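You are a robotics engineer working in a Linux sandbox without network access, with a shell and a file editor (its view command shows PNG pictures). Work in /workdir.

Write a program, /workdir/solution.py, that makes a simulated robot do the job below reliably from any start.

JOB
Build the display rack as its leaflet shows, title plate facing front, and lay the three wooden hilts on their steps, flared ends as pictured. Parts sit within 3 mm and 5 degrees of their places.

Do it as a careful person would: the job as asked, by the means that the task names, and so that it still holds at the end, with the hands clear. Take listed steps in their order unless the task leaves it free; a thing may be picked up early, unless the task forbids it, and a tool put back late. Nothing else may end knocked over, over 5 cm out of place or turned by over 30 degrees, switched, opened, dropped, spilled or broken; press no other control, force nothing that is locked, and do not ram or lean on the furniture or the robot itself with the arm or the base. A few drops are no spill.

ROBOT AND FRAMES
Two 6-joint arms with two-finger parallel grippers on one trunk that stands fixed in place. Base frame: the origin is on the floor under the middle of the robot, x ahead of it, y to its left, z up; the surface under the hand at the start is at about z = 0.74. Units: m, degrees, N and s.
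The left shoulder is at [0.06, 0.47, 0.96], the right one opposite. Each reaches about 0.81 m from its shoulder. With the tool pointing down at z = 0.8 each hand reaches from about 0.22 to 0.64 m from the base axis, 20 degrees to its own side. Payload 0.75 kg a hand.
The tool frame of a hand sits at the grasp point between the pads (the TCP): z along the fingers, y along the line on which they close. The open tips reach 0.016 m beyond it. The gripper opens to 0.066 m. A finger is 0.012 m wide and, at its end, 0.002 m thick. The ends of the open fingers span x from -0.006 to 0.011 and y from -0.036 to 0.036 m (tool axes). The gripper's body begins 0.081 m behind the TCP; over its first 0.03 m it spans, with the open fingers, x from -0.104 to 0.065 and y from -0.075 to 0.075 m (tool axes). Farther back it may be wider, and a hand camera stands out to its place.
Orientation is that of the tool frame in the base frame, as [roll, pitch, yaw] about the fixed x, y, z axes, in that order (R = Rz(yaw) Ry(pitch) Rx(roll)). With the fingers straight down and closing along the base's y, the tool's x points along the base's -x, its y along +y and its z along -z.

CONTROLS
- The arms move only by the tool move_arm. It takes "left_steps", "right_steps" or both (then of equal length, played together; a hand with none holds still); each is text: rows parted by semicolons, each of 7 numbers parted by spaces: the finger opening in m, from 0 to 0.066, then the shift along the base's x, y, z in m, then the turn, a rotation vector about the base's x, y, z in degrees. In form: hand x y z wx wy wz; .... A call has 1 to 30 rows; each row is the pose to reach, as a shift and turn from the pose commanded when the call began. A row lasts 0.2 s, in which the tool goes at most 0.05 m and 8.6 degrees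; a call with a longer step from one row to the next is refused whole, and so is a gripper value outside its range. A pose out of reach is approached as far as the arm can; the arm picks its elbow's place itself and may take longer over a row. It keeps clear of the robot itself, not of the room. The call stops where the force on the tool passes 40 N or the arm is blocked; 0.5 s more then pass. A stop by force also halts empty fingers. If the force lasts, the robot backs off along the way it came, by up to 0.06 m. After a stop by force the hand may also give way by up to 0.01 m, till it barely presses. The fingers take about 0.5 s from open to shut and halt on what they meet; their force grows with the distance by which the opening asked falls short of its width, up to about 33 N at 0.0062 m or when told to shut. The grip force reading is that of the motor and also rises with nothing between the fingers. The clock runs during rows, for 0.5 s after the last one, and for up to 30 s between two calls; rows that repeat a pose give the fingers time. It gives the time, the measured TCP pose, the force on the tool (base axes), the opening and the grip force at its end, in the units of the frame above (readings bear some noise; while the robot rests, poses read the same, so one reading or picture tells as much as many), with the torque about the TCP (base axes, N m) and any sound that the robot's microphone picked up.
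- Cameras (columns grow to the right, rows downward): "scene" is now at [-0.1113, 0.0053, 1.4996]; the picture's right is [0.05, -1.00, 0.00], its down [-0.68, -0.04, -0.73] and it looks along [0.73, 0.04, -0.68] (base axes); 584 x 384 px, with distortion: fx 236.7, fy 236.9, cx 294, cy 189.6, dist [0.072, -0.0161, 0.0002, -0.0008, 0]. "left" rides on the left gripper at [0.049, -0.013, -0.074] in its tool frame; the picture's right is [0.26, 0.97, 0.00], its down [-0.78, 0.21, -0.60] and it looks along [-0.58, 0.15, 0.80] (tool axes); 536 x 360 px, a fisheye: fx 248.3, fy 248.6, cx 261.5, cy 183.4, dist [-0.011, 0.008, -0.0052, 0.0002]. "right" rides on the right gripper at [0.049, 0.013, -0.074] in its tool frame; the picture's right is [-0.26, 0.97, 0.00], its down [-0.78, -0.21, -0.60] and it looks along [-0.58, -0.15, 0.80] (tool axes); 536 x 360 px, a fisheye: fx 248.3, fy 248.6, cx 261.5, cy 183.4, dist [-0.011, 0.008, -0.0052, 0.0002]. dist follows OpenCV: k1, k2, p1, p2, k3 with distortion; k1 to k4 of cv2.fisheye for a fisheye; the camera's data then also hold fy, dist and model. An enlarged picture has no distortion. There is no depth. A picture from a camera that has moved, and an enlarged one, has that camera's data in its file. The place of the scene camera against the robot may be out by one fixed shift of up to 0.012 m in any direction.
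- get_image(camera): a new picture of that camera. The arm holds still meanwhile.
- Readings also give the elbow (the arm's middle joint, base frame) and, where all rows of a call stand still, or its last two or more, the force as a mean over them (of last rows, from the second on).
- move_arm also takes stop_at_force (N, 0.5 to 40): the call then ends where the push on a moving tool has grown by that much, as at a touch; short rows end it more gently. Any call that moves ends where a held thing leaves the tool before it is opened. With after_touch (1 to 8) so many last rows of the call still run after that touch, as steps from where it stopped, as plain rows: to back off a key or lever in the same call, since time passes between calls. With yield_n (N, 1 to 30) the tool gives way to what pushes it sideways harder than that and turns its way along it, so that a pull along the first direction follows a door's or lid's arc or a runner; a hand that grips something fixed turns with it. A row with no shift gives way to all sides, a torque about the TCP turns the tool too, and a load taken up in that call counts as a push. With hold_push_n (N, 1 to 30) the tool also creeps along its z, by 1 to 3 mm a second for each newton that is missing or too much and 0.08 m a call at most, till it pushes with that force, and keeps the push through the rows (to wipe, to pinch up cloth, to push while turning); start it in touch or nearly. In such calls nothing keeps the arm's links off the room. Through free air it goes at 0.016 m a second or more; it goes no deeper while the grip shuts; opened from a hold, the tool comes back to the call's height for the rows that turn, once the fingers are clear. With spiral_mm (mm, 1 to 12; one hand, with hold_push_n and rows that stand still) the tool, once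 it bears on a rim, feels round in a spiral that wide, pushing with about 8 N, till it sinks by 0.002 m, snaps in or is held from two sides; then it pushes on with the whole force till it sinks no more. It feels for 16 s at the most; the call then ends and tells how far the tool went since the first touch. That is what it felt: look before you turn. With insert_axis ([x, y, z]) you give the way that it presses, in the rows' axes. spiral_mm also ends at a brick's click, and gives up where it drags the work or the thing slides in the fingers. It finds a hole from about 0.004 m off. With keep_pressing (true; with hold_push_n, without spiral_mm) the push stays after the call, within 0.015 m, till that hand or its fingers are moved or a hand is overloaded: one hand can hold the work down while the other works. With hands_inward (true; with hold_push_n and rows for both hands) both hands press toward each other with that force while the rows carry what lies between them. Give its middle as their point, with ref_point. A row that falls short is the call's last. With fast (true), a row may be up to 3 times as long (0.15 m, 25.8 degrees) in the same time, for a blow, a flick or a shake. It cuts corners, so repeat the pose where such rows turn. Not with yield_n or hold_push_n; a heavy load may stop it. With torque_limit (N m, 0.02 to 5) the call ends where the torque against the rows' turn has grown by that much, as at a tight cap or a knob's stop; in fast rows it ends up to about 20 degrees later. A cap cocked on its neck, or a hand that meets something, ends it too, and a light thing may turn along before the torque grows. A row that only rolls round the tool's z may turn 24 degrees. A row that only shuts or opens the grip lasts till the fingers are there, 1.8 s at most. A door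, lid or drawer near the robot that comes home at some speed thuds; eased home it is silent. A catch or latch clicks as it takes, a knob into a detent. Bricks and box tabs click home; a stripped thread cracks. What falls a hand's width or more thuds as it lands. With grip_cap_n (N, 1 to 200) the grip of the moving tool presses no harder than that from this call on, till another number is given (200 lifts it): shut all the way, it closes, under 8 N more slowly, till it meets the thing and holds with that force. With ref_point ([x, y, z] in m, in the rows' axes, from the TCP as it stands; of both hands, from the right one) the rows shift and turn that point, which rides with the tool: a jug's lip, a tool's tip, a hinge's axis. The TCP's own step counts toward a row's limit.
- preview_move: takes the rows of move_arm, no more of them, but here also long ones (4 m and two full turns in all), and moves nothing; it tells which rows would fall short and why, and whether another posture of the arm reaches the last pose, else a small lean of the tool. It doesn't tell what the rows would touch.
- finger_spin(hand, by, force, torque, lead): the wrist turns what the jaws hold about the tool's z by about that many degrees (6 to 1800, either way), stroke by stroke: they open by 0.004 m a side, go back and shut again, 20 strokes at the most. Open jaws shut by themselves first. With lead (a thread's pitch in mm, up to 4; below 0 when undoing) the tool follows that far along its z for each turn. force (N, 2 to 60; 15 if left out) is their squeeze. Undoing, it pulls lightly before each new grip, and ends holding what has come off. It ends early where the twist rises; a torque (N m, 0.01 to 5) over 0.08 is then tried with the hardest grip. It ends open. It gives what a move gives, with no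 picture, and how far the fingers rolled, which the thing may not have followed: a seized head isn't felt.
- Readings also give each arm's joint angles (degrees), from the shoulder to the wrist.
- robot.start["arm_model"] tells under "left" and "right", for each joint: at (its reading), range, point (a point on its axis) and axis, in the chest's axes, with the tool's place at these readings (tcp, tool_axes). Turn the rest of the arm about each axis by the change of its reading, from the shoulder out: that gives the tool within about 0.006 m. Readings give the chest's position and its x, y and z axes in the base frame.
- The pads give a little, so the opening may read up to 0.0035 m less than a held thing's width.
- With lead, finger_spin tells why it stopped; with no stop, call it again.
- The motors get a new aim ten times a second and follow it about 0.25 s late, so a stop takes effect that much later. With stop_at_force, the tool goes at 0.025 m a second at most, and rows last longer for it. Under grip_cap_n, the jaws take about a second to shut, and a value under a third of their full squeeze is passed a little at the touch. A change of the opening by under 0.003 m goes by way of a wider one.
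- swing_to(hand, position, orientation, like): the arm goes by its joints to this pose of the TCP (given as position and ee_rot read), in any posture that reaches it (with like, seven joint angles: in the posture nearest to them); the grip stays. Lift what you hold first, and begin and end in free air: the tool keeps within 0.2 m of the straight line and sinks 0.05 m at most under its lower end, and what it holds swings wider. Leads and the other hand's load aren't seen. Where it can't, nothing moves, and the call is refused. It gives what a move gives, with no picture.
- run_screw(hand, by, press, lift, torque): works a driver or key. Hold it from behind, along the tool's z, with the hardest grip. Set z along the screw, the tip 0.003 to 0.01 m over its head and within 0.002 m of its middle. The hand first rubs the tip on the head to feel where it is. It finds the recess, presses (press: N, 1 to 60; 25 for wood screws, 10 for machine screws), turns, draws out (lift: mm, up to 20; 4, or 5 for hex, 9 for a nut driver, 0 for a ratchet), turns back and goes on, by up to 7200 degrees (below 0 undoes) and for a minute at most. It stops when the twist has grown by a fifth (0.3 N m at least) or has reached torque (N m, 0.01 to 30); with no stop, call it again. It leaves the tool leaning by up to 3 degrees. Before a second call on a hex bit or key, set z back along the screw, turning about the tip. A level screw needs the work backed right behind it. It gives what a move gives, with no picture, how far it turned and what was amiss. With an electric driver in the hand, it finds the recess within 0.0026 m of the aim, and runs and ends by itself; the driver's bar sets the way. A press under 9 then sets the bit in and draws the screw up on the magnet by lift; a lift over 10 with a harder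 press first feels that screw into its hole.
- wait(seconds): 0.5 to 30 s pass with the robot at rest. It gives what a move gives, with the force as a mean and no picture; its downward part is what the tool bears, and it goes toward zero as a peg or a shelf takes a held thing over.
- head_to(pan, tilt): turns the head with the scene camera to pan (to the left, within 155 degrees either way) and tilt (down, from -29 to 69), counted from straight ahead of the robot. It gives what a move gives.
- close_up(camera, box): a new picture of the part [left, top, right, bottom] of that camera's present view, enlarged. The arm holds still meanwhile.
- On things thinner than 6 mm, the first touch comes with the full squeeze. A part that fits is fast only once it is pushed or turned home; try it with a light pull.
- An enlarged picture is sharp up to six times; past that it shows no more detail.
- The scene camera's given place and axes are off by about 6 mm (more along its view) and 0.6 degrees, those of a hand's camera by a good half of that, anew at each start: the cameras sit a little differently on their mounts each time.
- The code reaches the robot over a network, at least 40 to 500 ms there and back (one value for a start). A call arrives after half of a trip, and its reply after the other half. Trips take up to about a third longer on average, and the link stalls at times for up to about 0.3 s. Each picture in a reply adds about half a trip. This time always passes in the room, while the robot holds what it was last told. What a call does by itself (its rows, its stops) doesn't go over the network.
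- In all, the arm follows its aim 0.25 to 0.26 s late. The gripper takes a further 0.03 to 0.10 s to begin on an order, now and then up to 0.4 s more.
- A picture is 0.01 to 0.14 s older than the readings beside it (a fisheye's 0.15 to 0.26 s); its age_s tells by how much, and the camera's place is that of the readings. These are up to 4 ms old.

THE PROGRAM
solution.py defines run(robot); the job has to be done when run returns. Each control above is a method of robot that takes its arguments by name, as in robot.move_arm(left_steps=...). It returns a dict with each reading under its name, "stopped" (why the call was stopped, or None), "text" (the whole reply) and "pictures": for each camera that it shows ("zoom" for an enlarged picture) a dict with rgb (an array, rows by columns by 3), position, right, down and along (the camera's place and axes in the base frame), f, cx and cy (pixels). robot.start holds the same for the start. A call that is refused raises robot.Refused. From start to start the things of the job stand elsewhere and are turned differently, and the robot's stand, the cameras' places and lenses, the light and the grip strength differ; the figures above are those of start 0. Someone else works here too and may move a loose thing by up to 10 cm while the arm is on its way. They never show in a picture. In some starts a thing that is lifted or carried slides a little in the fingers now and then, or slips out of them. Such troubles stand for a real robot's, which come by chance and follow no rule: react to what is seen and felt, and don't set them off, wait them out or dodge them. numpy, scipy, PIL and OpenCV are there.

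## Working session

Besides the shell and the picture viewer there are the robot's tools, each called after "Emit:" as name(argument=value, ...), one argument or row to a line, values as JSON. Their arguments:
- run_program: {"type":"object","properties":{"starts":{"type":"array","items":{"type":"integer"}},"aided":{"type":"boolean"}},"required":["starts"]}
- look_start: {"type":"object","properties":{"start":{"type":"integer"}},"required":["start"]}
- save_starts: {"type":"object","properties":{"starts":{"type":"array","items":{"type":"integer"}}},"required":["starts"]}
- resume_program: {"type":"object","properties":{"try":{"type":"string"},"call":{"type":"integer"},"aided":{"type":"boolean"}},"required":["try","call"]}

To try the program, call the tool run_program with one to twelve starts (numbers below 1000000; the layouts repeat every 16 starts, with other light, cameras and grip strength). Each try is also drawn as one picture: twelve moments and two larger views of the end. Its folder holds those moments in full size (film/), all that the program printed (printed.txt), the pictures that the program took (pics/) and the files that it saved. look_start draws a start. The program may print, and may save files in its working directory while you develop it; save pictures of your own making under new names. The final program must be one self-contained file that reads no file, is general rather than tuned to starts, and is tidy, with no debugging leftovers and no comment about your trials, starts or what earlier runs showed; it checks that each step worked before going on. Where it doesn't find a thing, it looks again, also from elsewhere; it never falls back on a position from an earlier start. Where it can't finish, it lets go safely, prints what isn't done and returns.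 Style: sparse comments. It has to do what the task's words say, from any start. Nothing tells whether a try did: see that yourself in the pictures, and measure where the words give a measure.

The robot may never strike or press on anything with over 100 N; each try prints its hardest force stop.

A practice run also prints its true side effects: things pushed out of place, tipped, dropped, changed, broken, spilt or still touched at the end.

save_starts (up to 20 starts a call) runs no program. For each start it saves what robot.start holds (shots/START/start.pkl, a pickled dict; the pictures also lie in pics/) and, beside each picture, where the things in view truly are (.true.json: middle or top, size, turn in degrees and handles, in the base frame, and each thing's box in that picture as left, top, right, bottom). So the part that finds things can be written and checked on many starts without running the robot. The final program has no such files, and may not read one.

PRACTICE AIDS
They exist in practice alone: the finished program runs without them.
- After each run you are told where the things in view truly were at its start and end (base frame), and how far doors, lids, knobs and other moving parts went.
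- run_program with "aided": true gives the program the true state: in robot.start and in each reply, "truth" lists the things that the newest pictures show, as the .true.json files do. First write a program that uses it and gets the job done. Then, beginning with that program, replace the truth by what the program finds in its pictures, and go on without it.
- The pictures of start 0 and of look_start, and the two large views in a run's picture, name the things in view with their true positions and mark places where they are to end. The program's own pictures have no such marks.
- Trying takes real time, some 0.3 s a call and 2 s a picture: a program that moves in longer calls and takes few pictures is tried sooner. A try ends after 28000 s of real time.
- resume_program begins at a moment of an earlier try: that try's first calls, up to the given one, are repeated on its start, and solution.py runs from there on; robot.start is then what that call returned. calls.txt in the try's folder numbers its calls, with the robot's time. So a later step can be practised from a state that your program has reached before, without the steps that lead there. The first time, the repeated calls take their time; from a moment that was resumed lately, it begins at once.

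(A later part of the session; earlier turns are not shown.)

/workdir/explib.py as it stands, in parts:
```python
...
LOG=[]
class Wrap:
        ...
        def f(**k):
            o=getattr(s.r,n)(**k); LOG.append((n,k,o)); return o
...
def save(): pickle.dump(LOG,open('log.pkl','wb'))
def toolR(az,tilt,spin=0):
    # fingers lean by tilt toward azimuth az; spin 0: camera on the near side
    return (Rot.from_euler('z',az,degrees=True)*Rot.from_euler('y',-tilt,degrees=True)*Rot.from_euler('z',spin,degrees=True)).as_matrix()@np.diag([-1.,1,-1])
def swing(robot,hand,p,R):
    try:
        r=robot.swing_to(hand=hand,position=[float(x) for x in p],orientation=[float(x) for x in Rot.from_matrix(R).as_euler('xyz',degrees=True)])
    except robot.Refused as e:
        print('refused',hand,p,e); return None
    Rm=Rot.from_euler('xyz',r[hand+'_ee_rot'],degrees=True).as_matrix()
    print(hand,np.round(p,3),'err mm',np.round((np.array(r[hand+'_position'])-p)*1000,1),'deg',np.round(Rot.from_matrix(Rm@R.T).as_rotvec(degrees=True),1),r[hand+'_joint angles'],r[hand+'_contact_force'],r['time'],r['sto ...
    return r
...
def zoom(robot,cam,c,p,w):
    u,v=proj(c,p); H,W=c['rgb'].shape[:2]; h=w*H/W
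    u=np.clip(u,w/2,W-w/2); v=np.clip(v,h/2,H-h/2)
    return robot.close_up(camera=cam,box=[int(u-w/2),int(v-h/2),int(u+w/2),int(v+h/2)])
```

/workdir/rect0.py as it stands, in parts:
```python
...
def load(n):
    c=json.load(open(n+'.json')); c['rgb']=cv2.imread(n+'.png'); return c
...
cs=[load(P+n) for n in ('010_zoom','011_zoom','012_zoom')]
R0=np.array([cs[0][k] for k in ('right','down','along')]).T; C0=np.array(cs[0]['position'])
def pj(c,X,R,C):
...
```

```bash
mkdir -p /workdir/src; cd /workdir/src; cat > a_geom.py <<'E'
import itertools

import cv2
import numpy as np
from scipy.spatial import ConvexHull
from scipy.spatial.transform import Rotation

MM = 0.001
EX, EY, EZ = np.eye(3)


# ---------------------------------------------------------------- poses

def unit(v):
    v = np.asarray(v, float)
    return v / np.maximum(np.linalg.norm(v, axis=-1, keepdims=True), 1e-12)


def rotv(v):
    return cv2.Rodrigues(np.asarray(v, float))[0]


def rot(axis, degrees):
    return rotv(unit(axis) * np.radians(degrees))


def logr(R):
    return Rotation.from_matrix(R).as_rotvec()


def angle(R):
    return np.degrees(np.arccos(np.clip((np.trace(R[:3, :3]) - 1) / 2, -1, 1)))


def between(a, b):
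    return np.degrees(np.arccos(np.clip(unit(a) @ unit(b), -1, 1)))


def align(a, b):
    c = np.cross(a, b)
    return rot(c, between(a, b)) if np.linalg.norm(c) > 1e-9 else np.eye(3)


def pose(p=(0, 0, 0), R=None):
    T = np.eye(4)
    T[:3, 3] = p
    if R is not None:
        T[:3, :3] = R
    return T


def at(x, y, z, yaw=0):
    return pose(np.array([x, y, z]) * MM, rot(EZ, yaw))


def inv(T):
    return pose(-T[:3, :3].T @ T[:3, 3], T[:3, :3].T)


def apply(T, P):
    return np.asarray(P) @ T[:3, :3].T + T[:3, 3]


def shifted(T, d):
    return pose(T[:3, 3] + d, T[:3, :3])


def nudge(T, d):
    return T @ pose(d[:3], rotv(d[3:]))


def offset(A, B):
    D = inv(A) @ B
    return np.r_[D[:3, 3], logr(D[:3, :3])]


def gap(A, B):
    return np.linalg.norm(A[:3, 3] - B[:3, 3]), angle(A[:3, :3].T @ B[:3, :3])


def blend(A, B, s):
    return pose(A[:3, 3] + s * (B[:3, 3] - A[:3, 3]), rotv(s * logr(B[:3, :3] @ A[:3, :3].T)) @ A[:3, :3])


def spread(mm, degrees):
    return np.r_[np.broadcast_to(mm, 3) * MM, np.radians(np.broadcast_to(degrees, 3))]


# ---------------------------------------------------------------- shapes

class Convex:
    def __init__(self, points):
        hull = ConvexHull(points)
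        self.points = np.asarray(points)[hull.vertices]
        planes = np.unique(np.round(hull.equations, 6), axis=0)
        self.n, self.d = planes[:, :3], planes[:, 3]
        self.centre = (self.points.min(0) + self.points.max(0)) / 2
        self.radius = np.linalg.norm(self.points - self.centre, axis=1).max()

    def distance(self, P):
        return (P @ self.n.T + self.d).max(-1)

    def blocks(self, eye, P, grow):
        ray = P - eye
        s = np.clip(ray @ (self.centre - eye) / (ray * ray).sum(1), 0, 1)
        near = np.linalg.norm(eye + s[:, None] * ray - self.centre, axis=1) < self.radius + 2 * abs(grow)
        if near.any():
            rate = ray[near] @ self.n.T
            rate[np.abs(rate) < 1e-12] = 1e-12
            t = (grow - self.d - self.n @ eye) / rate
            enter = np.where(rate < 0, t, 0).max(1)
            leave = np.where(rate > 0, t, 1).min(1)
            near[near] = np.maximum(enter, 0) < np.minimum(leave, 1)
        return near


class Shape:
    """Edges to look for and convex solids that hide them. Built in mm, kept in m."""

    def __init__(self, tone=0):
        self.tone = tone
        self.rows, self.cones, self.solids, self.groups = [], [], [], 0
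        self._table = None

    def edge(self, a, b, n1, n2, bevel=0.0, weight=1.0, sign=0, outline=False, same=False):
        self.groups += not same
        self.rows.append(np.r_[np.multiply(a, MM), np.multiply(b, MM), n1, n2, bevel * MM, weight, sign,
                               outline, self.groups])
        return self

    @property
    def table(self):
        if self._table is None:
            self._table = np.array(self.rows).reshape(-1, 17)
        return self._table

    @property
    def points(self):
        return np.vstack([s.points for s in self.solids])

    def solid(self, points):
        self.solids.append(Convex(np.asarray(points, float) * MM))
        return self

    def block(self, x, y, z):
        return self.solid(list(itertools.product(x, y, z)))

    def box(self, x, y, z, bevel=0.0, foot=0.0, weight=1.0):
        ends = (x, y, z)
        for k in range(3):
            i, j = (k + 1) % 3, (k + 2) % 3
            for a, b in itertools.product((0, 1), (0, 1)):
                p = np.zeros((2, 3))
                p[:, k], p[:, i], p[:, j] = ends[k], ends[i][a], ends[j][b]
                w = foot if p[:, 2].max() == z[0] else 1
                if w:
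                    self.edge(*p, np.eye(3)[i] * (2 * a - 1), np.eye(3)[j] * (2 * b - 1), bevel, w * weight)
        return self.block(x, y, z)

    def slab(self, outline, half, bevel=0.0, skip=()):
        """An anticlockwise outline in x, z drawn out along y."""
        p = np.array(outline, float)
        side = unit(np.roll(p, -1, 0) - p)
        normal = np.c_[side[:, 1], np.zeros(len(p)), -side[:, 0]]
        for i in range(len(p)):
            j = (i + 1) % len(p)
            if i not in skip:
                for s in (-1, 1):
                    self.edge([p[i, 0], s * half, p[i, 1]], [p[j, 0], s * half, p[j, 1]], normal[i], s * EY, bevel)
            convex = side[i, 0] * side[j, 1] - side[i, 1] * side[j, 0] > 0
            if convex or not (i in skip or j in skip):
                self.edge([p[j, 0], -half, p[j, 1]], [p[j, 0], half, p[j, 1]], normal[i], normal[j],
                          bevel * convex, 1 if convex else 0.5)
        return self

    def rim(self, corners, normal, weight=1.0, sign=0, curved=False):
        """The mouth of a hole; sign 1 says that the hole is the darker side."""
        c = np.array(corners, float)
        for i, (a, b) in enumerate(zip(c, np.roll(c, -1, 0))):
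            inward = unit(np.cross(normal, b - a))
            inward *= np.sign(inward @ (c.mean(0) - a))
            self.edge(a, b, normal, inward, -1, weight, sign, same=curved and i % 4 > 0)
        return self

    def slot(self, x, y, z, length, width, sign=1):
        return self.rim([[x + i * length / 2, y + j * width / 2, z]
                         for i, j in ((-1, -1), (1, -1), (1, 1), (-1, 1))], EZ, sign=sign)

    def bore(self, x, y, z, radius, up=1):
        a = np.arange(16) * np.pi / 8
        r = radius * 1.013
        return self.rim(np.c_[x + r * np.cos(a), y + r * np.sin(a), np.full(16, z)], up * EZ, sign=1, curved=True)

    def turned(self, profile, x=0.0, y=0.0, creases=(), body=None):
        """A profile of (z, radius) points turned about an axis along z."""
        p = np.array(profile, float)
        side = unit(np.diff(p, axis=0))
        normal = np.c_[-side[:, 1], side[:, 0]]
        a = np.arange(25) * np.pi / 12
        ring = np.c_[np.cos(a), np.sin(a), np.zeros(25)]
        centre = np.array([x, y, 0.0])
        for i in range(len(p) - 1):
            if abs(side[i, 0]) > 0.3:
                self.groups += 2
                self.cones.append((centre * MM, p[i] * MM, p[i + 1] * MM, normal[i], self.groups))
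            if i and side[i - 1, 0] * side[i, 1] - side[i - 1, 1] * side[i, 0] < -0.3 or i in creases:
                c = centre + p[i, 0] * EZ + ring * p[i, 1] * 1.006
                for k in range(24):
                    out = unit(ring[k] + ring[k + 1])
                    self.edge(c[k], c[k + 1], *(n[0] * EZ + n[1] * out for n in normal[i - 1:i + 1]),
                              outline=i not in creases, same=k % 6 > 0)
        for piece in body or [profile]:
            self.solid([centre + z * EZ + r * e for z, r in piece for e in ring[:24:2]])
        return self

    def moved(self, T):
        """Turn all that is built so far."""
        self.axes = T
        return self

    def edges(self, eye):
        """Rows of a, b, outward, weight, sign, group of the edges that face the eye."""
        e = self.table
        a, b, n1, n2 = e[:, 0:3], e[:, 3:6], e[:, 6:9], e[:, 9:12]
        bevel, weight, sign, outline, group = e[:, 12:].T
        sight = unit(eye - (a + b) / 2)
        f1, f2 = (n1 * sight).sum(1), (n2 * sight).sum(1)
        hole = bevel < 0
        contour = ~hole & (np.minimum(f1, f2) < 0.04)
        keep = np.where(hole, f1 > 0.12, (np.maximum(f1, f2) > 0.05) & (contour | (outline == 0)))
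        mid = unit(n1 + n2)
        across = unit(np.cross(b - a, sight))
        across *= np.sign((across * mid).sum(1))[:, None]
        out = np.where(contour[:, None], across, mid)
        move = np.maximum(bevel, 0)[:, None] * (out - mid / np.maximum((mid * n1).sum(1), 0.3)[:, None])
        out = np.where(hole[:, None], -n2, out)
        sign = np.where(contour, self.tone, sign)
        weight = weight * np.where(contour | hole, 1, 0.6)
        rows = [np.c_[a + move, b + move, out, weight, sign, group][keep]]
        for centre, p, q, n, group in self.cones:
            v = eye - centre
            c = (n[1] * p[1] + n[0] * (p[0] - v[2])) / (n[1] * np.hypot(v[0], v[1]) + 1e-12)
            for k in (0, 1) if abs(c) < 0.97 else ():
                phi = np.arctan2(v[1], v[0]) + (2 * k - 1) * np.arccos(c)
                d = np.array([np.cos(phi), np.sin(phi), 0])
                rows.append(np.r_[centre + p[0] * EZ + p[1] * d, centre + q[0] * EZ + q[1] * d,
                                  n[0] * EZ + n[1] * d, 1, self.tone, group - k][None])
        return np.vstack(rows)
E
python3 - <<'E'
import re
s=open('/workdir/src/a_geom.py').read()
s=s.replace('''    def moved(self, T):
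        """Turn all that is built so far."""
        self.axes = T
        return self

''','')
open('/workdir/src/a_geom.py','w').write(s)
E
cat > b_vision.py <<'E'


# ---------------------------------------------------------------- model-based vision

class Frame:
    """A pose under a parent frame, with a prior for fitting and an optional shape."""

    def __init__(self, T=None, parent=None, shape=None, name="", grow=-0.4 * MM):
        self.T = np.eye(4) if T is None else T
        self.parent, self.shape, self.name, self.grow = parent, shape, name, grow
        self.mean, self.root, self.cov = self.T, np.eye(6) * 1e3, np.eye(6) * 1e-6

    @property
    def world(self):
        return self.T if self.parent is None else self.parent.world @ self.T

    def under(self, other):
        return self is other or (self.parent is not None and self.parent.under(other))

    def attach(self, parent):
        self.T = self.world if parent is None else inv(parent.world) @ self.world
        self.parent = parent

    def expect(self, sigma, T=None):
        if T is not None:
            self.T = T
        self.mean = self.T
        self.cov = np.diag(np.square(sigma)) if np.ndim(sigma) == 1 else sigma
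        self.root = np.linalg.cholesky(np.linalg.inv(self.cov)).T
        return self


class View:
    def __init__(self, picture, frame):
        self.frame = frame
        self.f = np.array([picture["f"], picture.get("fy", picture["f"])], float)
        self.c = np.array([picture["cx"], picture["cy"]], float)
        self.model = picture.get("model", "pinhole")
        self.k = np.array(picture.get("dist", np.zeros(5)), float)
        self.rgb = np.asarray(picture["rgb"])
        self.size = np.array(self.rgb.shape[1::-1])
        self.image = np.sqrt(cv2.GaussianBlur(self.rgb.astype(np.float32), (0, 0), 0.7) + 12) * 16
        self.blurred = {0: self.image}
        self.bystanders = []

    def smooth(self, sigma):
        if sigma not in self.blurred:
            self.blurred[sigma] = cv2.GaussianBlur(self.image, (0, 0), sigma)
        return self.blurred[sigma]

    def pixels(self, P):
        k = self.k
        if self.model == "fisheye":
            r = np.maximum(np.hypot(P[..., 0], P[..., 1]), 1e-12)
            t = np.minimum(np.arctan2(r, P[..., 2]), 1.7)
            s = t * t
            return P[..., :2] * (t * (1 + s * (k[0] + s * (k[1] + s * (k[2] + s * k[3])))) / r)[..., None] * self.f + self.c
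        p = P[..., :2] / np.maximum(P[..., 2:], 1e-4)
        if self.model != "pinhole":
            x, y = p[..., 0], p[..., 1]
            s = np.minimum(x * x + y * y, 3)
            p = p * (1 + s * (k[0] + s * k[1]))[..., None] + np.stack(
                [2 * k[2] * x * y + k[3] * (s + 2 * x * x), k[2] * (s + 2 * y * y) + 2 * k[3] * x * y], -1)
        return p * self.f + self.c

    def project(self, P):
        return self.pixels(apply(inv(self.frame.world), P))

    def rays(self, uv):
        """World directions of pixels."""
        p = ((np.asarray(uv, float).reshape(-1, 2) - self.c) / self.f)
        if self.model == "fisheye":
            r = np.maximum(np.linalg.norm(p, axis=1), 1e-9)
            t = r.copy()
            for _ in range(5):
                t = r / (1 + t * t * np.polyval(self.k[3::-1], t * t))
            d = np.c_[p * (np.sin(t) / r)[:, None], np.cos(t)]
        else:
            q = cv2.undistortPoints(p[:, None], np.eye(3), self.k)[:, 0]
            d = unit(np.c_[q, np.ones(len(q))])
        return d @ self.frame.world[:3, :3].T

    def on_plane(self, uv, z):
        eye, d = self.frame.world[:3, 3], self.rays(uv)
        return eye + d * ((z - eye[2]) / np.minimum(d[:, 2], -1e-3))[:, None]

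    def inside(self, uv, margin=4):
        ok = ((uv > margin) & (uv < self.size - 1 - margin)).all(-1)
        if self.model == "fisheye":
            ok &= np.linalg.norm((uv - self.c) / self.f, axis=-1) < 1.0
        return ok

    def derivative(self, P):
        return np.stack([self.pixels(P + e * 1e-5) - self.pixels(P - e * 1e-5) for e in np.eye(3)], -1) / 2e-5


def hidden(eye, P, things):
    out = np.zeros(len(P), bool)
    for thing in things:
        back = inv(thing.world)
        e, Q = apply(back, eye), apply(back, P)
        for solid in thing.shape.solids:
            out |= solid.blocks(e, Q, thing.grow)
    return out


def lookup(image, uv):
    flat = np.clip(uv, -5, 5000).astype(np.float32).reshape(-1, 2)
    pad = -len(flat) % 1024
    flat = np.vstack([flat, np.zeros((pad, 2), np.float32)]).reshape(-1, 1024, 2)
    values = cv2.remap(image, flat, None, cv2.INTER_LINEAR, borderMode=cv2.BORDER_REPLICATE)
    return values.reshape((-1,) + image.shape[2:])[:uv.size // 2].reshape(uv.shape[:-1] + image.shape[2:])


class Marks:
    """Points along the visible edges of one thing in one view."""

    def __init__(self, view, thing, blockers, spacing=5.0):
        self.view, self.thing = view, thing
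        eye = view.frame.world[:3, 3]
        e = thing.shape.edges(apply(inv(thing.world), eye))
        T = inv(view.frame.world) @ thing.world
        a, b = apply(T, e[:, 0:3]), apply(T, e[:, 3:6])
        length = np.arccos(np.clip((unit(a) * unit(b)).sum(1), -1, 1)) * view.f[0]
        count = np.clip(np.round(length / spacing), length > 1.2, 80).astype(int)
        i = np.repeat(np.arange(len(e)), count)
        s = (np.arange(len(i)) - np.repeat(np.cumsum(count) - count, count) + 0.5) / count[i]
        ra, rb = np.linalg.norm(a, axis=1)[i], np.linalg.norm(b, axis=1)[i]
        s = s * ra / (s * ra + (1 - s) * rb)
        P = e[i, 0:3] + s[:, None] * (e[i, 3:6] - e[i, 0:3])
        Q = apply(T, P)
        ok = view.inside(view.pixels(Q)) & (Q[:, 2] > 0.01)
        if ok.any():
            ok[ok] = ~hidden(eye, apply(thing.world, P[ok]), blockers + view.bystanders)
        self.index, self.share, self.P, e, Q = i[ok], s[ok], P[ok], e[i[ok]], Q[ok]
        D = view.derivative(Q) @ T[:3, :3]
        along = unit(np.einsum("nij,nj->ni", D, e[:, 3:6] - e[:, 0:3]))
        normal = np.c_[-along[:, 1], along[:, 0]]
        self.normal = normal * np.where(np.einsum("ni,nij,nj->n", normal, D, e[:, 6:9]) < 0, -1, 1)[:, None]
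        self.uv = view.pixels(Q)
        self.weight, self.sign, self.group = e[:, 9], e[:, 10], e[:, 11].astype(int)
        self.scale = view.f[0] / np.linalg.norm(Q, axis=1)

    def __len__(self):
        return len(self.P)

    def linear(self, free):
        """How far each point has gone along its normal, and the derivative by the free frames."""
        camera = self.view.frame.world
        X = apply(self.thing.world, self.P)
        Q = apply(inv(camera), X)
        g = np.einsum("ni,nij->nj", self.normal, self.view.derivative(Q)) @ camera[:3, :3].T
        J = np.zeros((len(X), 6 * len(free)))
        for k, frame in enumerate(free):
            s = int(self.thing.under(frame)) - int(self.view.frame.under(frame))
            if s:
                W = frame.world
                h = g @ W[:3, :3]
                J[:, 6 * k:6 * k + 6] = s * np.c_[h, np.cross(apply(inv(W), X), h)]
        return ((self.view.pixels(Q) - self.uv) * self.normal).sum(1), J

    def contrast(self, reach, blur=0):
        """Edge strength along each normal, at whole pixels from -reach to reach."""
        s = np.arange(-reach - 1, reach + 2)
        along = np.c_[self.normal[:, 1], -self.normal[:, 0]]
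        uv = self.uv[:, None] + s[None, :, None] * self.normal[:, None]
        image = self.view.smooth(blur)
        lines = [lookup(image, uv + t * along[:, None]) for t in (-1.5, 0, 1.5)]
        mean = sum(lines) / 3
        step = (mean[:, 2:] - mean[:, :-2]) / 2
        strength = np.sqrt((step ** 2).mean(-1))
        skew = np.sqrt((((lines[2] - lines[0])[:, 1:-1] / 3) ** 2).mean(-1))
        strength = strength * (strength ** 2 / (strength ** 2 + 3 * skew ** 2 + 1e-6))
        wrong = self.sign[:, None] * step.sum(-1) < 0
        return np.where(wrong, 0.25, 1) * strength * self.view.inside(uv[:, 1:-1], 1)

    def find_edges(self, reach):
        c = self.contrast(reach)
        left, mid, right = c[:, :-2], c[:, 1:-1], c[:, 2:]
        peak = np.where((mid > left) & (mid >= right) & (mid > 0.9), mid, 0)
        place = np.arange(1 - reach, reach) + 0.5 * (left - right) / np.minimum(left - 2 * mid + right, -1e-6)
        best = np.argsort(-peak, 1)[:, :4]
        self.found, self.strength = np.take_along_axis(place, best, 1), np.take_along_axis(peak, best, 1)

    def match(self, moved, tolerance):
        """Residual and weight of the likeliest edge for each point."""
        r = self.found - moved[:, None]
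        tolerance = tolerance + 0.08 * MM * self.scale[:, None]
        trust = self.strength ** 2 / (self.strength ** 2 + 9)
        fit = np.maximum(1 - (r / (2.2 * tolerance)) ** 2, 0) ** 2
        best = np.argmax(fit * trust * self.strength ** 0.3, 1)[:, None]
        self.residual, self.support = (np.take_along_axis(v, best, 1)[:, 0] for v in (r, fit * trust))
        crowd = np.bincount(self.group, self.support)[self.group]
        variance = 0.5 ** 2 + crowd * (0.15 ** 2 + (0.1 * MM * self.scale) ** 2)
        return self.residual, self.support * self.weight / variance


class Fit:
    """Moves the free frames until the edges of the things lie on the edges in the views."""

    def __init__(self, views, things, blockers, free):
        self.views, self.things, self.blockers, self.free = views, things, blockers, free
        self.marks = []

    def mark(self, spacing):
        marks = (Marks(v, t, self.blockers, spacing) for v in self.views for t in self.things
                 if any(t.under(f) != v.frame.under(f) for f in self.free))
        self.marks = [m for m in marks if len(m)]
        return bool(self.marks)

    def prior(self):
        n = len(self.free)
        H, g = np.zeros((6 * n, 6 * n)), np.zeros(6 * n)
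        for k, frame in enumerate(self.free):
            part = slice(6 * k, 6 * k + 6)
            H[part, part] = frame.root.T @ frame.root
            g[part] = H[part, part] @ offset(frame.T, frame.mean)
        return H, g

    def step(self, d):
        for k, frame in enumerate(self.free):
            frame.T = nudge(frame.T, d[6 * k:6 * k + 6])

    def search(self, rounds=3, count=1500):
        """Random search within the priors, on edge strength that sharpens from round to round."""
        rng = np.random.default_rng(0)
        H, g = self.prior()
        root = np.linalg.cholesky(np.linalg.inv(H))
        for stage in range(rounds):
            if not self.mark(9.0):
                return self
            J = np.vstack([m.linear(self.free)[1] for m in self.marks])
            wander = np.percentile(np.linalg.norm(J @ root, axis=1), 80)
            reach = int(np.clip(3 * wander, 6, 90))
            profile = np.vstack([m.contrast(reach, 1.0 if wander < 8 else 2.0) for m in self.marks])
            weight = np.concatenate([m.weight / np.sqrt(len(m) + 20) for m in self.marks])
            if len(J) > 500:
                some = rng.choice(len(J), 500, replace=False)
                J, profile, weight = J[some], profile[some], weight[some]
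            profile = (profile / (profile + 3)).astype(np.float32)
            weight = weight / weight.sum()
            H, g = self.prior()
            centre = np.linalg.solve(H, g)
            seeds, width = np.zeros((1, len(H))), 1.0
            for _ in range(5):
                blur = max(0.8, 0.22 * wander * width)
                soft = cv2.GaussianBlur(profile, (2 * int(3 * blur) + 1, 1), blur)
                soft = np.pad(soft - soft.mean(1, keepdims=True), ((0, 0), (1, 1)))
                d = seeds[rng.integers(len(seeds), size=count)] + width * rng.standard_normal((count, len(H))) @ root.T
                d[:len(seeds)] = seeds
                column = np.clip(np.rint(d @ J.T).astype(int) + reach + 1, 0, 2 * reach + 2)
                score = soft[np.arange(len(J)), column] @ weight
                score -= 0.002 * np.einsum("ni,ij,nj->n", d - centre, H, d - centre) / len(self.free)
                seeds, width = d[np.argsort(-score)[:20]], width * 0.55
            self.step(seeds[0])
            root = root * 0.4
        return self

    def refine(self, tolerances=(3.0, 1.5, 0.9)):
        H = self.prior()[0]
        for tolerance in tolerances:
            if not self.mark(5.0):
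                break
            for m in self.marks:
                m.find_edges(int(3 * tolerance + 4))
            for _ in range(4):
                H, g = self.prior()
                for m in self.marks:
                    moved, J = m.linear(self.free)
                    r, w = m.match(moved, tolerance)
                    H += J.T @ (J * w[:, None])
                    g += J.T @ (r * w)
                self.step(np.linalg.solve(H, g))
        self.cov = np.linalg.inv(H)
        for k, frame in enumerate(self.free):
            frame.cov = self.cov[6 * k:6 * k + 6, 6 * k:6 * k + 6]
        return self

    def quality(self, *things, view=None):
        """The share of the edge points that found their edge, and their number."""
        marks = [m for m in self.marks if (not things or m.thing in things) and view in (None, m.view)]
        total = sum(m.weight.sum() for m in marks)
        return sum((m.support * m.weight).sum() for m in marks) / (total + 1e-9), sum(map(len, marks))


def camera_pose(picture):
    R = np.array([picture[k] for k in ("right", "down", "along")], float).T
    u, _, v = np.linalg.svd(R)
    return pose(picture["position"], u @ v)
E
cd /workdir; cat > dev.py <<'E'
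import json,pickle,glob,os,sys
def _load(*names):
    for n in names:
        exec(compile(open('/workdir/src/'+n+'.py').read(),n+'.py','exec'),globals())
_load('a_geom','b_vision')
np.set_printoptions(precision=2,suppress=True,linewidth=200)
def loadpic(n):
    c=json.load(open(n+'.json')); c['rgb']=cv2.imread(n+'.png')[...,::-1].copy(); return c
def draw(view,marks,scale=2,crop=None,gain=1.0,dots=True):
    im=view.rgb
    if gain!=1: im=(255*(im/255.)**(1/gain)).astype(np.uint8)
    im=cv2.resize(im[...,::-1],None,fx=scale,fy=scale,interpolation=cv2.INTER_CUBIC)
    for m in marks:
        if m.view is not view: continue
        uv=view.project(apply(m.thing.world,m.P))
        sup=getattr(m,'support',np.zeros(len(m)))
        for p,s in zip(uv,sup):
            q=(p+0.5)*scale-0.5
            cv2.circle(im,(int(q[0]*16),int(q[1]*16)),14,(0,255,0) if s>0.4 else (0,0,255),-1,cv2.LINE_AA,4)
    if crop is not None:
        l,t,r,b=[int(c*scale) for c in crop]; im=im[t:b,l:r]
    return im
def sheet(ims,cols,out='/workdir/tmp/a.png'):
    w=max(i.shape[1] for i in ims);h=max(i.shape[0] for i in ims)
    M=np.zeros((h*((len(ims)+cols-1)//cols),w*cols,3),np.uint8)
    for k,i in enumerate(ims): M[k//cols*h:k//cols*h+i.shape[0],k%cols*w:k%cols*w+i.shape[1]]=i
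    cv2.imwrite(out,M)
E
python3 - <<'E'
import sys; sys.path.insert(0,'/workdir')
from dev import *
P='/workdir/runs/005_start0/pics/'
ims=[]
for n,c,s in (('049_zoom',(80,210,370,460),2),('032_zoom',(20,230,310,460),2),('015_zoom',(170,200,360,440),2.1),('024_zoom',(130,200,360,400),2.5)):
    v=View(loadpic(P+n),Frame()); ims.append(draw(v,[],s,c,1.8 if n[:3]!='024' else 1))
sheet(ims,2)
E
```

```text
(no output)
```

View /workdir/tmp/a.png

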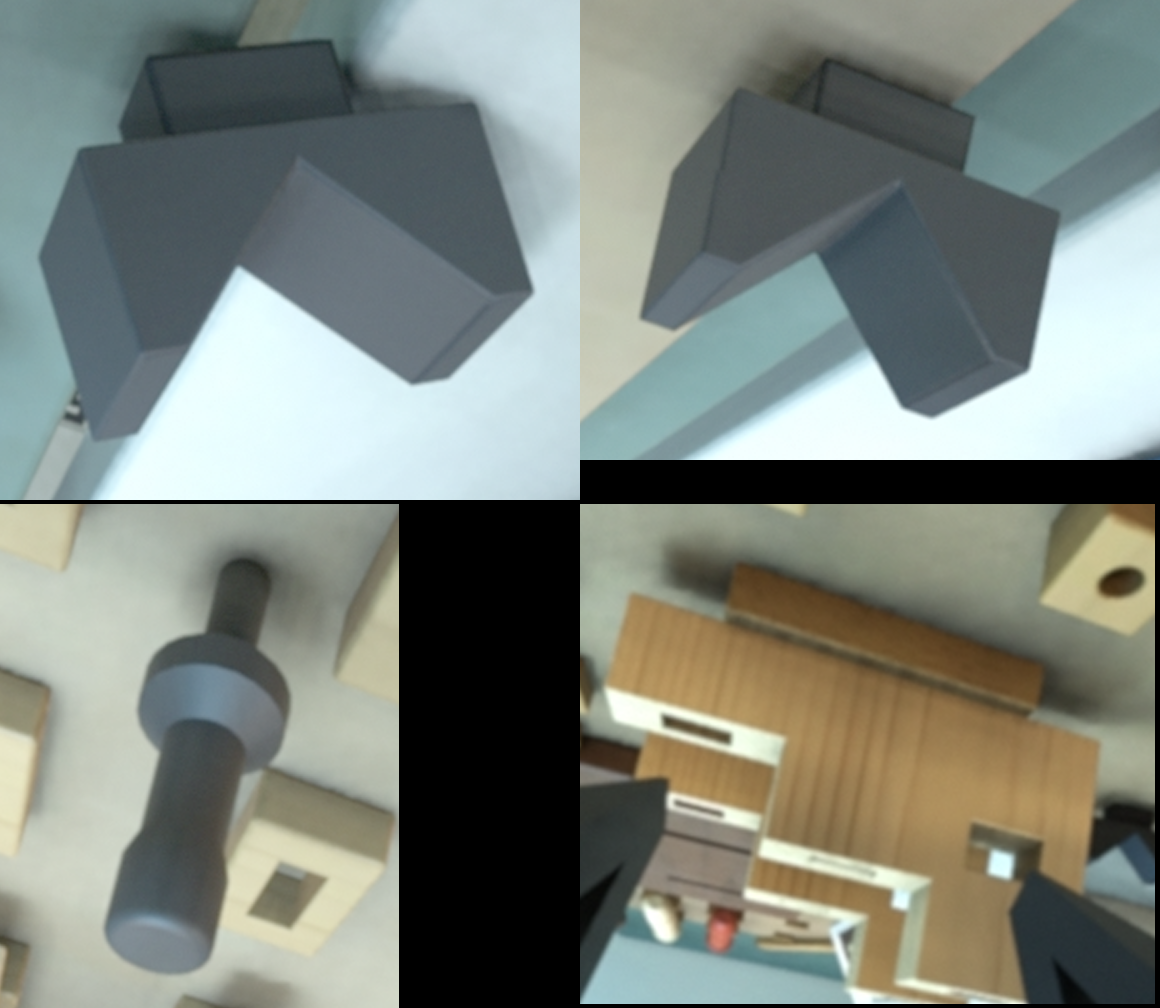

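```bash
cd /workdir; cat > src/c_kin.py <<'E'


# ---------------------------------------------------------------- kinematics

JOINTS = [0, 1, 3, 4, 5, 6]
UPPER_ARM, FOREARM, HAND = np.array([0.05955, 0, 0.3]), 0.3, 0.1997


def rz(a):
    c, s = np.cos(a), np.sin(a)
    return np.array([[c, -s, 0], [s, c, 0], [0, 0, 1]])


def ry(a):
    c, s = np.cos(a), np.sin(a)
    return np.array([[c, 0, s], [0, 1, 0], [-s, 0, c]])


class Chain:
    """One arm; joint angles in radians, without the dummy third joint."""

    def __init__(self, model, chest):
        self.shoulder = np.array(chest) + model["point"][1]
        self.way = np.sign(model["axis"][0][2])
        self.low, self.high = np.radians(np.array(model["range"])[JOINTS]).T

    def links(self, q):
        base = rz(self.way * q[0])
        upper, fore = base @ ry(q[1]), base @ ry(q[1] + q[2])
        elbow = self.shoulder + upper @ UPPER_ARM
        wrist = elbow + fore[:, 2] * FOREARM
        rolled = fore @ rz(self.way * q[3])
        tool = rolled @ ry(q[4]) @ rz(self.way * q[5])
        axes = np.array([self.way * EZ, base[:, 1], base[:, 1], self.way * fore[:, 2], rolled[:, 1],
                         self.way * tool[:, 2]])
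        points = np.array([self.shoulder, self.shoulder, elbow, wrist, wrist, wrist])
        return pose(wrist + tool[:, 2] * HAND, tool), axes, points

    def fk(self, q):
        return self.links(q)[0]

    def jacobian(self, q):
        """Motion of the tool in its own axes by the joints."""
        T, axes, points = self.links(q)
        return np.vstack([(np.cross(axes, T[:3, 3] - points) @ T[:3, :3]).T, (axes @ T[:3, :3]).T])

    def solutions(self, T, margin=0.0):
        d = T[:3, 3] - T[:3, 2] * HAND - self.shoulder
        upper, reach = np.linalg.norm(UPPER_ARM), np.linalg.norm(d)
        c = (reach ** 2 - upper ** 2 - FOREARM ** 2) / (2 * upper * FOREARM)
        if abs(c) > 1:
            return []
        bend, crank = np.arccos(c), np.arctan2(UPPER_ARM[0], UPPER_ARM[2])
        waist = np.arctan2(d[1], d[0])
        lean = np.arctan2(np.hypot(d[0], d[1]), d[2]) - np.arctan2(FOREARM * np.sin(bend), upper + FOREARM * c)
        M = (rz(waist) @ ry(lean + bend)).T @ T[:3, :3]
        found = []
        for s in (1, -1):
            q = np.array([self.way * waist, lean - crank, bend + crank, self.way * np.arctan2(s * M[1, 2], s * M[0, 2]),
                          s * np.arccos(np.clip(M[2, 2], -1, 1)), self.way * np.arctan2(s * M[2, 1], -s * M[2, 0])])
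            if (q > self.low + margin).all() and (q < self.high - margin).all():
                found.append(q)
        return found

    def ik(self, T, near, margin=0.0):
        found = self.solutions(T, margin)
        return min(found, key=lambda q: np.abs(q - near).sum()) if found else None

    def from_reading(self, angles, T):
        """The joint angles, sharpened by the finer reading of the tool's place."""
        q = np.radians(np.array(angles)[JOINTS])
        w = np.r_[np.full(3, 1 / (0.1 * MM)), np.full(3, 1 / np.radians(0.1))]
        A = np.vstack([self.jacobian(q) * w[:, None], np.eye(6) / np.radians(0.1)])
        return q + np.linalg.lstsq(A, np.r_[offset(self.fk(q), T) * w, np.zeros(6)], rcond=None)[0]


def read_pose(reply, side):
    return pose(reply[side + "_position"], Rotation.from_euler("xyz", reply[side + "_ee_rot"], degrees=True).as_matrix())
E
sed -i "s/_load('a_geom','b_vision')/_load('a_geom','b_vision','c_kin')/" dev.py
python3 - <<'E'
import sys; sys.path.insert(0,'/workdir')
from dev import *
s=pickle.load(open('/workdir/shots/0/start.pkl','rb'))
L=pickle.load(open('/workdir/runs/005_start0/log.pkl','rb'))
ch=Chain(s['arm_model']['left'],[0,0,0.96])
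for n,k,o in L:
    if n=='swing_to' and k['hand']=='left':
        T=read_pose(o,'left'); q=np.radians(np.array(o['left_joint angles'])[JOINTS])
        Tc=pose(k['position'],Rotation.from_euler('xyz',k['orientation'],degrees=True).as_matrix())
        q2=ch.from_reading(o['left_joint angles'],T)
        print(offset(ch.fk(q),T)[:3]*1000,np.degrees(offset(ch.fk(q),T)[3:]),np.degrees(q2-q),'cmd-read',np.degrees(ch.ik(Tc,q)-q2))
print(L[4][2].keys(), [ (n,list(o.keys())) for n,k,o in L if n in('get_image','close_up')][:2])
E
cat src/a_geom.py src/c_kin.py explib.py > solution.py; cat >> solution.py <<'E'
def run(robot):
    robot=Wrap(robot); s=robot.start
    P=np.array([t for t in s['truth'] if t['name']=='walnut plinth'][0]['centre'])
    ch={h:Chain(s['arm_model'][h],[0,0,0.96]) for h in ('left','right')}
    cmd={}; home={'left':np.array([0.25,0.5,1.05]),'right':np.array([0.25,-0.5,1.05])}
    for h in ch:
        r=swing(robot,h,home[h],toolR(0,0)); cmd[h]=ch[h].ik(pose(home[h],toolR(0,0)),np.radians([0,0,90,0,90,0]))
    def go(h,qs,extra=0):
        path=[]; q0=cmd[h]
        for q in qs:
            n=1
            while True:
                Ts=[ch[h].fk(q0+(q-q0)*i/n) for i in range(n+1)]
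                if all(gap(a,b)[0]<0.04 and gap(a,b)[1]<7.5 for a,b in zip(Ts,Ts[1:])) and np.abs(q-q0).max()/n<0.2: break
                n+=1
            path+=[q0+(q-q0)*i/n for i in range(1,n+1)]; q0=q
        path+=[q0]*extra
        while path:
            part,path=path[:30],path[30:]; T0=ch[h].fk(cmd[h])
            rows=[np.r_[0.066,T[:3,3]-T0[:3,3],np.degrees(logr(T[:3,:3]@T0[:3,:3].T))] for T in map(ch[h].fk,part)]
            r=robot.move_arm(**{h+'_steps':";".join(" ".join("%.5f"%x for x in row) for row in rows)})
            cmd[h]=part[-1]; LOG.append(('cmd',h,cmd[h].copy()))
            if r['stopped']: print(r['text'])
        return r
    rng=np.random.default_rng(int(s['left_position'][0]*1e4))
    c=robot.get_image(camera='scene')['pictures']['scene']
    for off,w in (((0,0,0),110),((0.05,0.3,0),90),((-0.1,0.3,0),110),((0,-0.32,0),130),((0.19,0,0.09),150)):
        zoom(robot,'scene',c,P+off,w)
    for h,sg in (('left',1),('right',-1)):
        qh=cmd[h].copy(); k=0
        while k<14:
            p=P+[rng.uniform(-0.2,0.08),sg*rng.uniform(-0.05,0.38),0]; p[2]=rng.uniform(0.92,0.96) if h=='left' else rng.uniform(0.86,0.92)
            R=toolR(rng.uniform(-70,10)*sg,rng.uniform(0,50),rng.choice([0,90,-90,180])+rng.uniform(-30,30))
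            T=pose(p,R); q=ch[h].ik(T,np.radians([0,0,90,0,90,0]),0.1)
            if q is None or q[4]<0.3 or q[2]<0.5: continue
            body=np.array(list(itertools.product((-.105,.065),(-.075,.075),(-.13,-.06))))
            ok=True
            for i in range(21):
                Ti=ch[h].fk(cmd[h]+(q-cmd[h])*i/20); B=np.vstack([apply(Ti,body),Ti[:3,3]])
                if B[:,2].min()<(0.9 if h=='left' else 0.84) or ((B[:,0]>P[0]+0.11)&(np.abs(B[:,1]-P[1]+0.03)<0.24)).any(): ok=False
            al=R@[-0.58,0.15*sg,0.8]; eye=apply(T,[0.049,-0.013*sg,-0.074]); hit=eye+al*(0.76-eye[2])/al[2]-P
            if not ok or al[2]>-0.5 or abs(hit[0])>0.15 or abs(hit[1])>0.4: continue
            k+=1
            go(h,[q],2)
            c=robot.get_image(camera=h)['pictures'][h]
            robot.close_up(camera=h,box=[170,0,370,200])
            if k%5==0:
                for i in range(16):
                    go(h,[q+np.radians(rng.uniform(-1.5,1.5,6))],1)
                    if i%4==3: robot.get_image(camera=h)
        go(h,[ch[h].ik(shifted(ch[h].fk(cmd[h]),[-0.05,0,0.06]),cmd[h]),qh])
    save()
E
```

```text
[-0.25 -0.15 -0.51] [ 0.08 -0.02 -0.06] [-0.   -0.06 -0.04  0.01  0.01  0.01] cmd-read [ 0.31 -0.2   0.02 -0.36 -0.33  0.54]
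[ 0.21 -0.14  0.15] [-0.03 -0.09  0.02] [ 0.04  0.04 -0.01 -0.02 -0.01  0.02] cmd-read [ 0.27 -0.23  0.08 -0.33 -0.24  0.59]
[0.21 0.19 0.05] [-0.08 -0.1  -0.05] [ 0.02 -0.01  0.04 -0.02  0.03  0.05] cmd-read [-0.01 -1.15 -1.15  0.07  0.35 -0.5 ]
[-0.33  0.18 -0.34] [ 0.05 -0.09 -0.13] [-0.02 -0.1  -0.    0.01  0.02  0.03] cmd-read [-0.1  -0.56  0.02 -0.85 -0.01  0.93]
[-0.18 -0.07  0.11] [ 0.02 -0.03 -0.12] [-0.03  0.01 -0.04  0.01 -0.01  0.04] cmd-read [ 0.32 -0.21  0.27 -0.64 -0.01  0.67]
[-0.04  0.07  0.07] [-0.06 -0.05 -0.06] [-0.02  0.01 -0.01 -0.    0.01  0.03] cmd-read [-0.2  -0.77 -0.98  0.06  0.1  -0.17]
[-0.43 -0.06 -0.23] [-0.05 -0.07  0.01] [ 0.   -0.05  0.    0.04  0.02  0.01] cmd-read [-0.41 -0.29 -0.96  0.7   0.27 -0.57]
[-0.54  0.37  0.06] [-0.02 -0.03  0.  ] [ 0.05 -0.01 -0.05  0.05 -0.01  0.03] cmd-read [-0.36 -0.22 -0.    0.44  0.01 -0.35]
[-0.26 -0.04 -0.21] [-0.   -0.03  0.01] [-0.   -0.03 -0.01  0.02  0.03  0.01] cmd-read [-0.31 -1.6  -1.16  0.03  0.57  0.44]
[-0.09 -0.24  0.06] [ 0.02 -0.04 -0.03] [ 0.02  0.01 -0.02  0.01 -0.02  0.02] cmd-read [ 0.48 -1.5  -0.04 -2.06 -0.34  2.4 ]
[-0.12  0.09  0.25] [-0.05 -0.01 -0.03] [-0.01  0.04 -0.05  0.01 -0.01  0.01] cmd-read [ 0.31 -0.29  0.14  1.19 -0.88 -1.16]
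[-0.16  0.22 -0.03] [ 0.03 -0.04 -0.  ] [-0.03 -0.01 -0.   -0.01 -0.02 -0.01] cmd-read [ 0.03 -1.58 -1.05  0.86  0.26 -0.98]
[-0.11 -0.02 -0.14] [-0.01 -0.01 -0.03] [-0.   -0.02  0.01  0.01  0.02  0.01] cmd-read [ 0.44 -0.4  -1.02  0.01  0.02 -0.13]
[ 0.04  0.4  -0.63] [-0.06 -0.01  0.01] [ 0.03 -0.06 -0.03  0.04  0.03  0.  ] cmd-read [ 0.41 -0.48  0.14 -0.29 -0.36  0.62]
[ 0.09 -0.18  0.5 ] [-0.03 -0.08 -0.1 ] [-0.04  0.05  0.01  0.03 -0.01  0.03] cmd-read [ 0.28 -1.57 -1.22 -0.01  0.24 -0.05]
[-0.05  0.01  0.1 ] [ 0.07 -0.07 -0.08] [ 0.    0.02 -0.01  0.03 -0.01  0.02] cmd-read [-0.27 -0.96 -0.02  0.26 -0.45  0.24]
[ 0.32 -0.06 -0.09] [-0.01 -0.03 -0.09] [ 0.01 -0.    0.05  0.03 -0.02  0.03] cmd-read [-0.28 -0.16  0.16 -0.83 -0.71  0.4 ]
[-0.53 -0.27  0.12] [ 0.   -0.07 -0.09] [ 0.05  0.03 -0.06  0.05 -0.03  0.04] cmd-read [-0.32 -1.07 -0.87  1.75 -0.13 -1.88]
dict_keys(['stopped', 'text', 'taken', 'pictures']) [('get_image', ['stopped', 'text', 'taken', 'pictures']), ('close_up', ['stopped', 'text', '2.71 times; it has an f, cx and cy of its own', 'pictures'])]
```

Emit:
run_program(
  starts=[0,20],
  aided=true,
)

```text
start 0: the program ran to its end; ended at 212 s after 177 calls; force stops 0; side effects: none; picture: runs/006_start0/film.png
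truly, at the start (base frame, m): stepped upright middle [0.513, 0.275, 0.805], turned -90.0 degrees; stepped upright middle [0.513, 0.345, 0.805], turned -90.0 degrees; oak tie rail middle [0.606, -0.305, 0.759], turned -122.0 degrees; locking peg middle [0.337, 0.307, 0.782], turned -108.0 degrees; locking peg middle [0.39, 0.445, 0.782], turned -73.0 degrees; hilt saddle middle [0.284, 0.264, 0.768], turned 83.0 degrees; hilt saddle middle [0.292, 0.161, 0.767], turned -70.0 degrees; hilt saddle middle [0.45, 0.516, 0.754], turned 179.0 degrees; hilt saddle middle [0.649, 0.289, 0.767], turned -85.0 degrees; hilt saddle middle [0.569, 0.472, 0.767], turned 2.0 degrees; hilt saddle middle [0.5, 0.473, 0.767], turned 59.0 degrees; brass title plate middle [0.303, 0.06, 0.767], turned -90.0 degrees; cream wooden hilt middle [0.408, -0.25, 0.774], turned -90.0 degrees; red wooden hilt middle [0.483, -0.25, 0.774], turned -90.0 degrees; brown wooden hilt middle [0.333, -0.25, 0.774], turned -90.0 degrees; walnut plinth middle [0.456, 0.06, 0.761], turned -90.0 degrees
truly, at the end (base frame, m): stepped upright middle [0.513, 0.275, 0.805], turned -90.0 degrees; stepped upright middle [0.513, 0.345, 0.805], turned -90.0 degrees; oak tie rail middle [0.606, -0.305, 0.759], turned -122.0 degrees; locking peg middle [0.337, 0.307, 0.782], turned -108.0 degrees; locking peg middle [0.39, 0.445, 0.782], turned -73.0 degrees; hilt saddle middle [0.284, 0.264, 0.768], turned 83.0 degrees; hilt saddle middle [0.292, 0.161, 0.767], turned -70.0 degrees; hilt saddle middle [0.45, 0.516, 0.754], turned 179.0 degrees; hilt saddle middle [0.649, 0.289, 0.767], turned -85.0 degrees; hilt saddle middle [0.569, 0.472, 0.767], turned 2.0 degrees; hilt saddle middle [0.5, 0.473, 0.767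], turned 59.0 degrees; brass title plate middle [0.303, 0.06, 0.767], turned -90.0 degrees; cream wooden hilt middle [0.408, -0.25, 0.774], turned -90.0 degrees; red wooden hilt middle [0.483, -0.25, 0.774], turned -90.0 degrees; brown wooden hilt middle [0.333, -0.25, 0.774], turned -90.0 degrees
left [0.25 0.5  1.05] err mm [ 1.8 -1.1 -2.4] deg [-0.3  0.5  0. ] [-8.8, -31.1, 0.0, 121.2, 0.2, 90.5, -8.8] [3.7, -1.1, 3.1] 1.2 None
right [ 0.25 -0.5   1.05] err mm [ 0.7  1.6 -2.2] deg [0.3 0.8 0.2] [-8.7, -31.1, 0.0, 121.1, 0.2, 90.9, -8.9] [4.4, 0.6, 2.8] 4.1 None

start 20: the program ran to its end; ended at 199 s after 178 calls; force stops 0; side effects: none; picture: runs/006_start20/film.png
truly, at the start (base frame, m): stepped upright middle [0.513, 0.175, 0.805], turned -90.0 degrees; stepped upright middle [0.513, 0.245, 0.805], turned -90.0 degrees; oak tie rail middle [0.568, -0.345, 0.769], turned -90.0 degrees; locking peg middle [0.325, 0.379, 0.782], turned 43.0 degrees; locking peg middle [0.632, 0.33, 0.782], turned 30.0 degrees; hilt saddle middle [0.484, 0.364, 0.767], turned -87.0 degrees; hilt saddle middle [0.634, 0.274, 0.767], turned 172.0 degrees; hilt saddle middle [0.403, 0.326, 0.768], turned 27.0 degrees; hilt saddle middle [0.361, 0.298, 0.767], turned -5.0 degrees; hilt saddle middle [0.562, 0.357, 0.767], turned 73.0 degrees; hilt saddle middle [0.285, 0.043, 0.767], turned 178.0 degrees; brass title plate middle [0.303, -0.04, 0.767], turned -90.0 degrees; cream wooden hilt middle [0.408, -0.35, 0.774], turned -90.0 degrees; red wooden hilt middle [0.483, -0.35, 0.774], turned -90.0 degrees; brown wooden hilt middle [0.333, -0.35, 0.774], turned -90.0 degrees; walnut plinth middle [0.455, -0.04, 0.761], turned -90.0 degrees
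truly, at the end (base frame, m): stepped upright middle [0.513, 0.175, 0.805], turned -90.0 degrees; stepped upright middle [0.513, 0.245, 0.805], turned -90.0 degrees; oak tie rail middle [0.568, -0.345, 0.769], turned -90.0 degrees; locking peg middle [0.325, 0.379, 0.782], turned 43.0 degrees; locking peg middle [0.632, 0.33, 0.782], turned 30.0 degrees; hilt saddle middle [0.484, 0.364, 0.767], turned -87.0 degrees; hilt saddle middle [0.634, 0.274, 0.767], turned 172.0 degrees; hilt saddle middle [0.403, 0.326, 0.768], turned 27.0 degrees; hilt saddle middle [0.361, 0.298, 0.767], turned -5.0 degrees; hilt saddle middle [0.562, 0.357, 0.767], turned 73.0 degrees; hilt saddle middle [0.285, 0.043, 0.767], turned 178.0 degrees; brass title plate middle [0.303, -0.04, 0.767], turned -90.0 degrees; cream wooden hilt middle [0.408, -0.35, 0.774], turned -90.0 degrees; red wooden hilt middle [0.483, -0.35, 0.774], turned -90.0 degrees; brown wooden hilt middle [0.333, -0.35, 0.774], turned -90.0 degrees; folded blue t-shirt middle [0.555, 0.587, 0.771], turned -89.0 degrees
left [0.25 0.5  1.05] err mm [ 0.4 -1.2 -2.3] deg [ 0.   0.6 -0. ] [-8.5, -31.4, 0.0, 121.3, -0.1, 90.7, -8.6] [3.8, -0.9, 1.6] 1.5 None
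right [ 0.25 -0.5   1.05] err mm [ 0.9  0.7 -2.2] deg [0.1 0.7 0.1] [-8.7, -31.1, 0.0, 121.1, 0.0, 90.8, -8.8] [4.2, 0.6, 2.7] 3.6 None
```

```bash
cd /workdir; ls runs; ls runs/006_start0/pics | wc -l; tail -1 runs/006_start0/calls.txt
```

```text
002_start1
003_start0
004_start14
004_start15
004_start2
004_start3
004_start5
004_start9
005_start0
006_start0
006_start20
162
177 212.3 s move_arm
```

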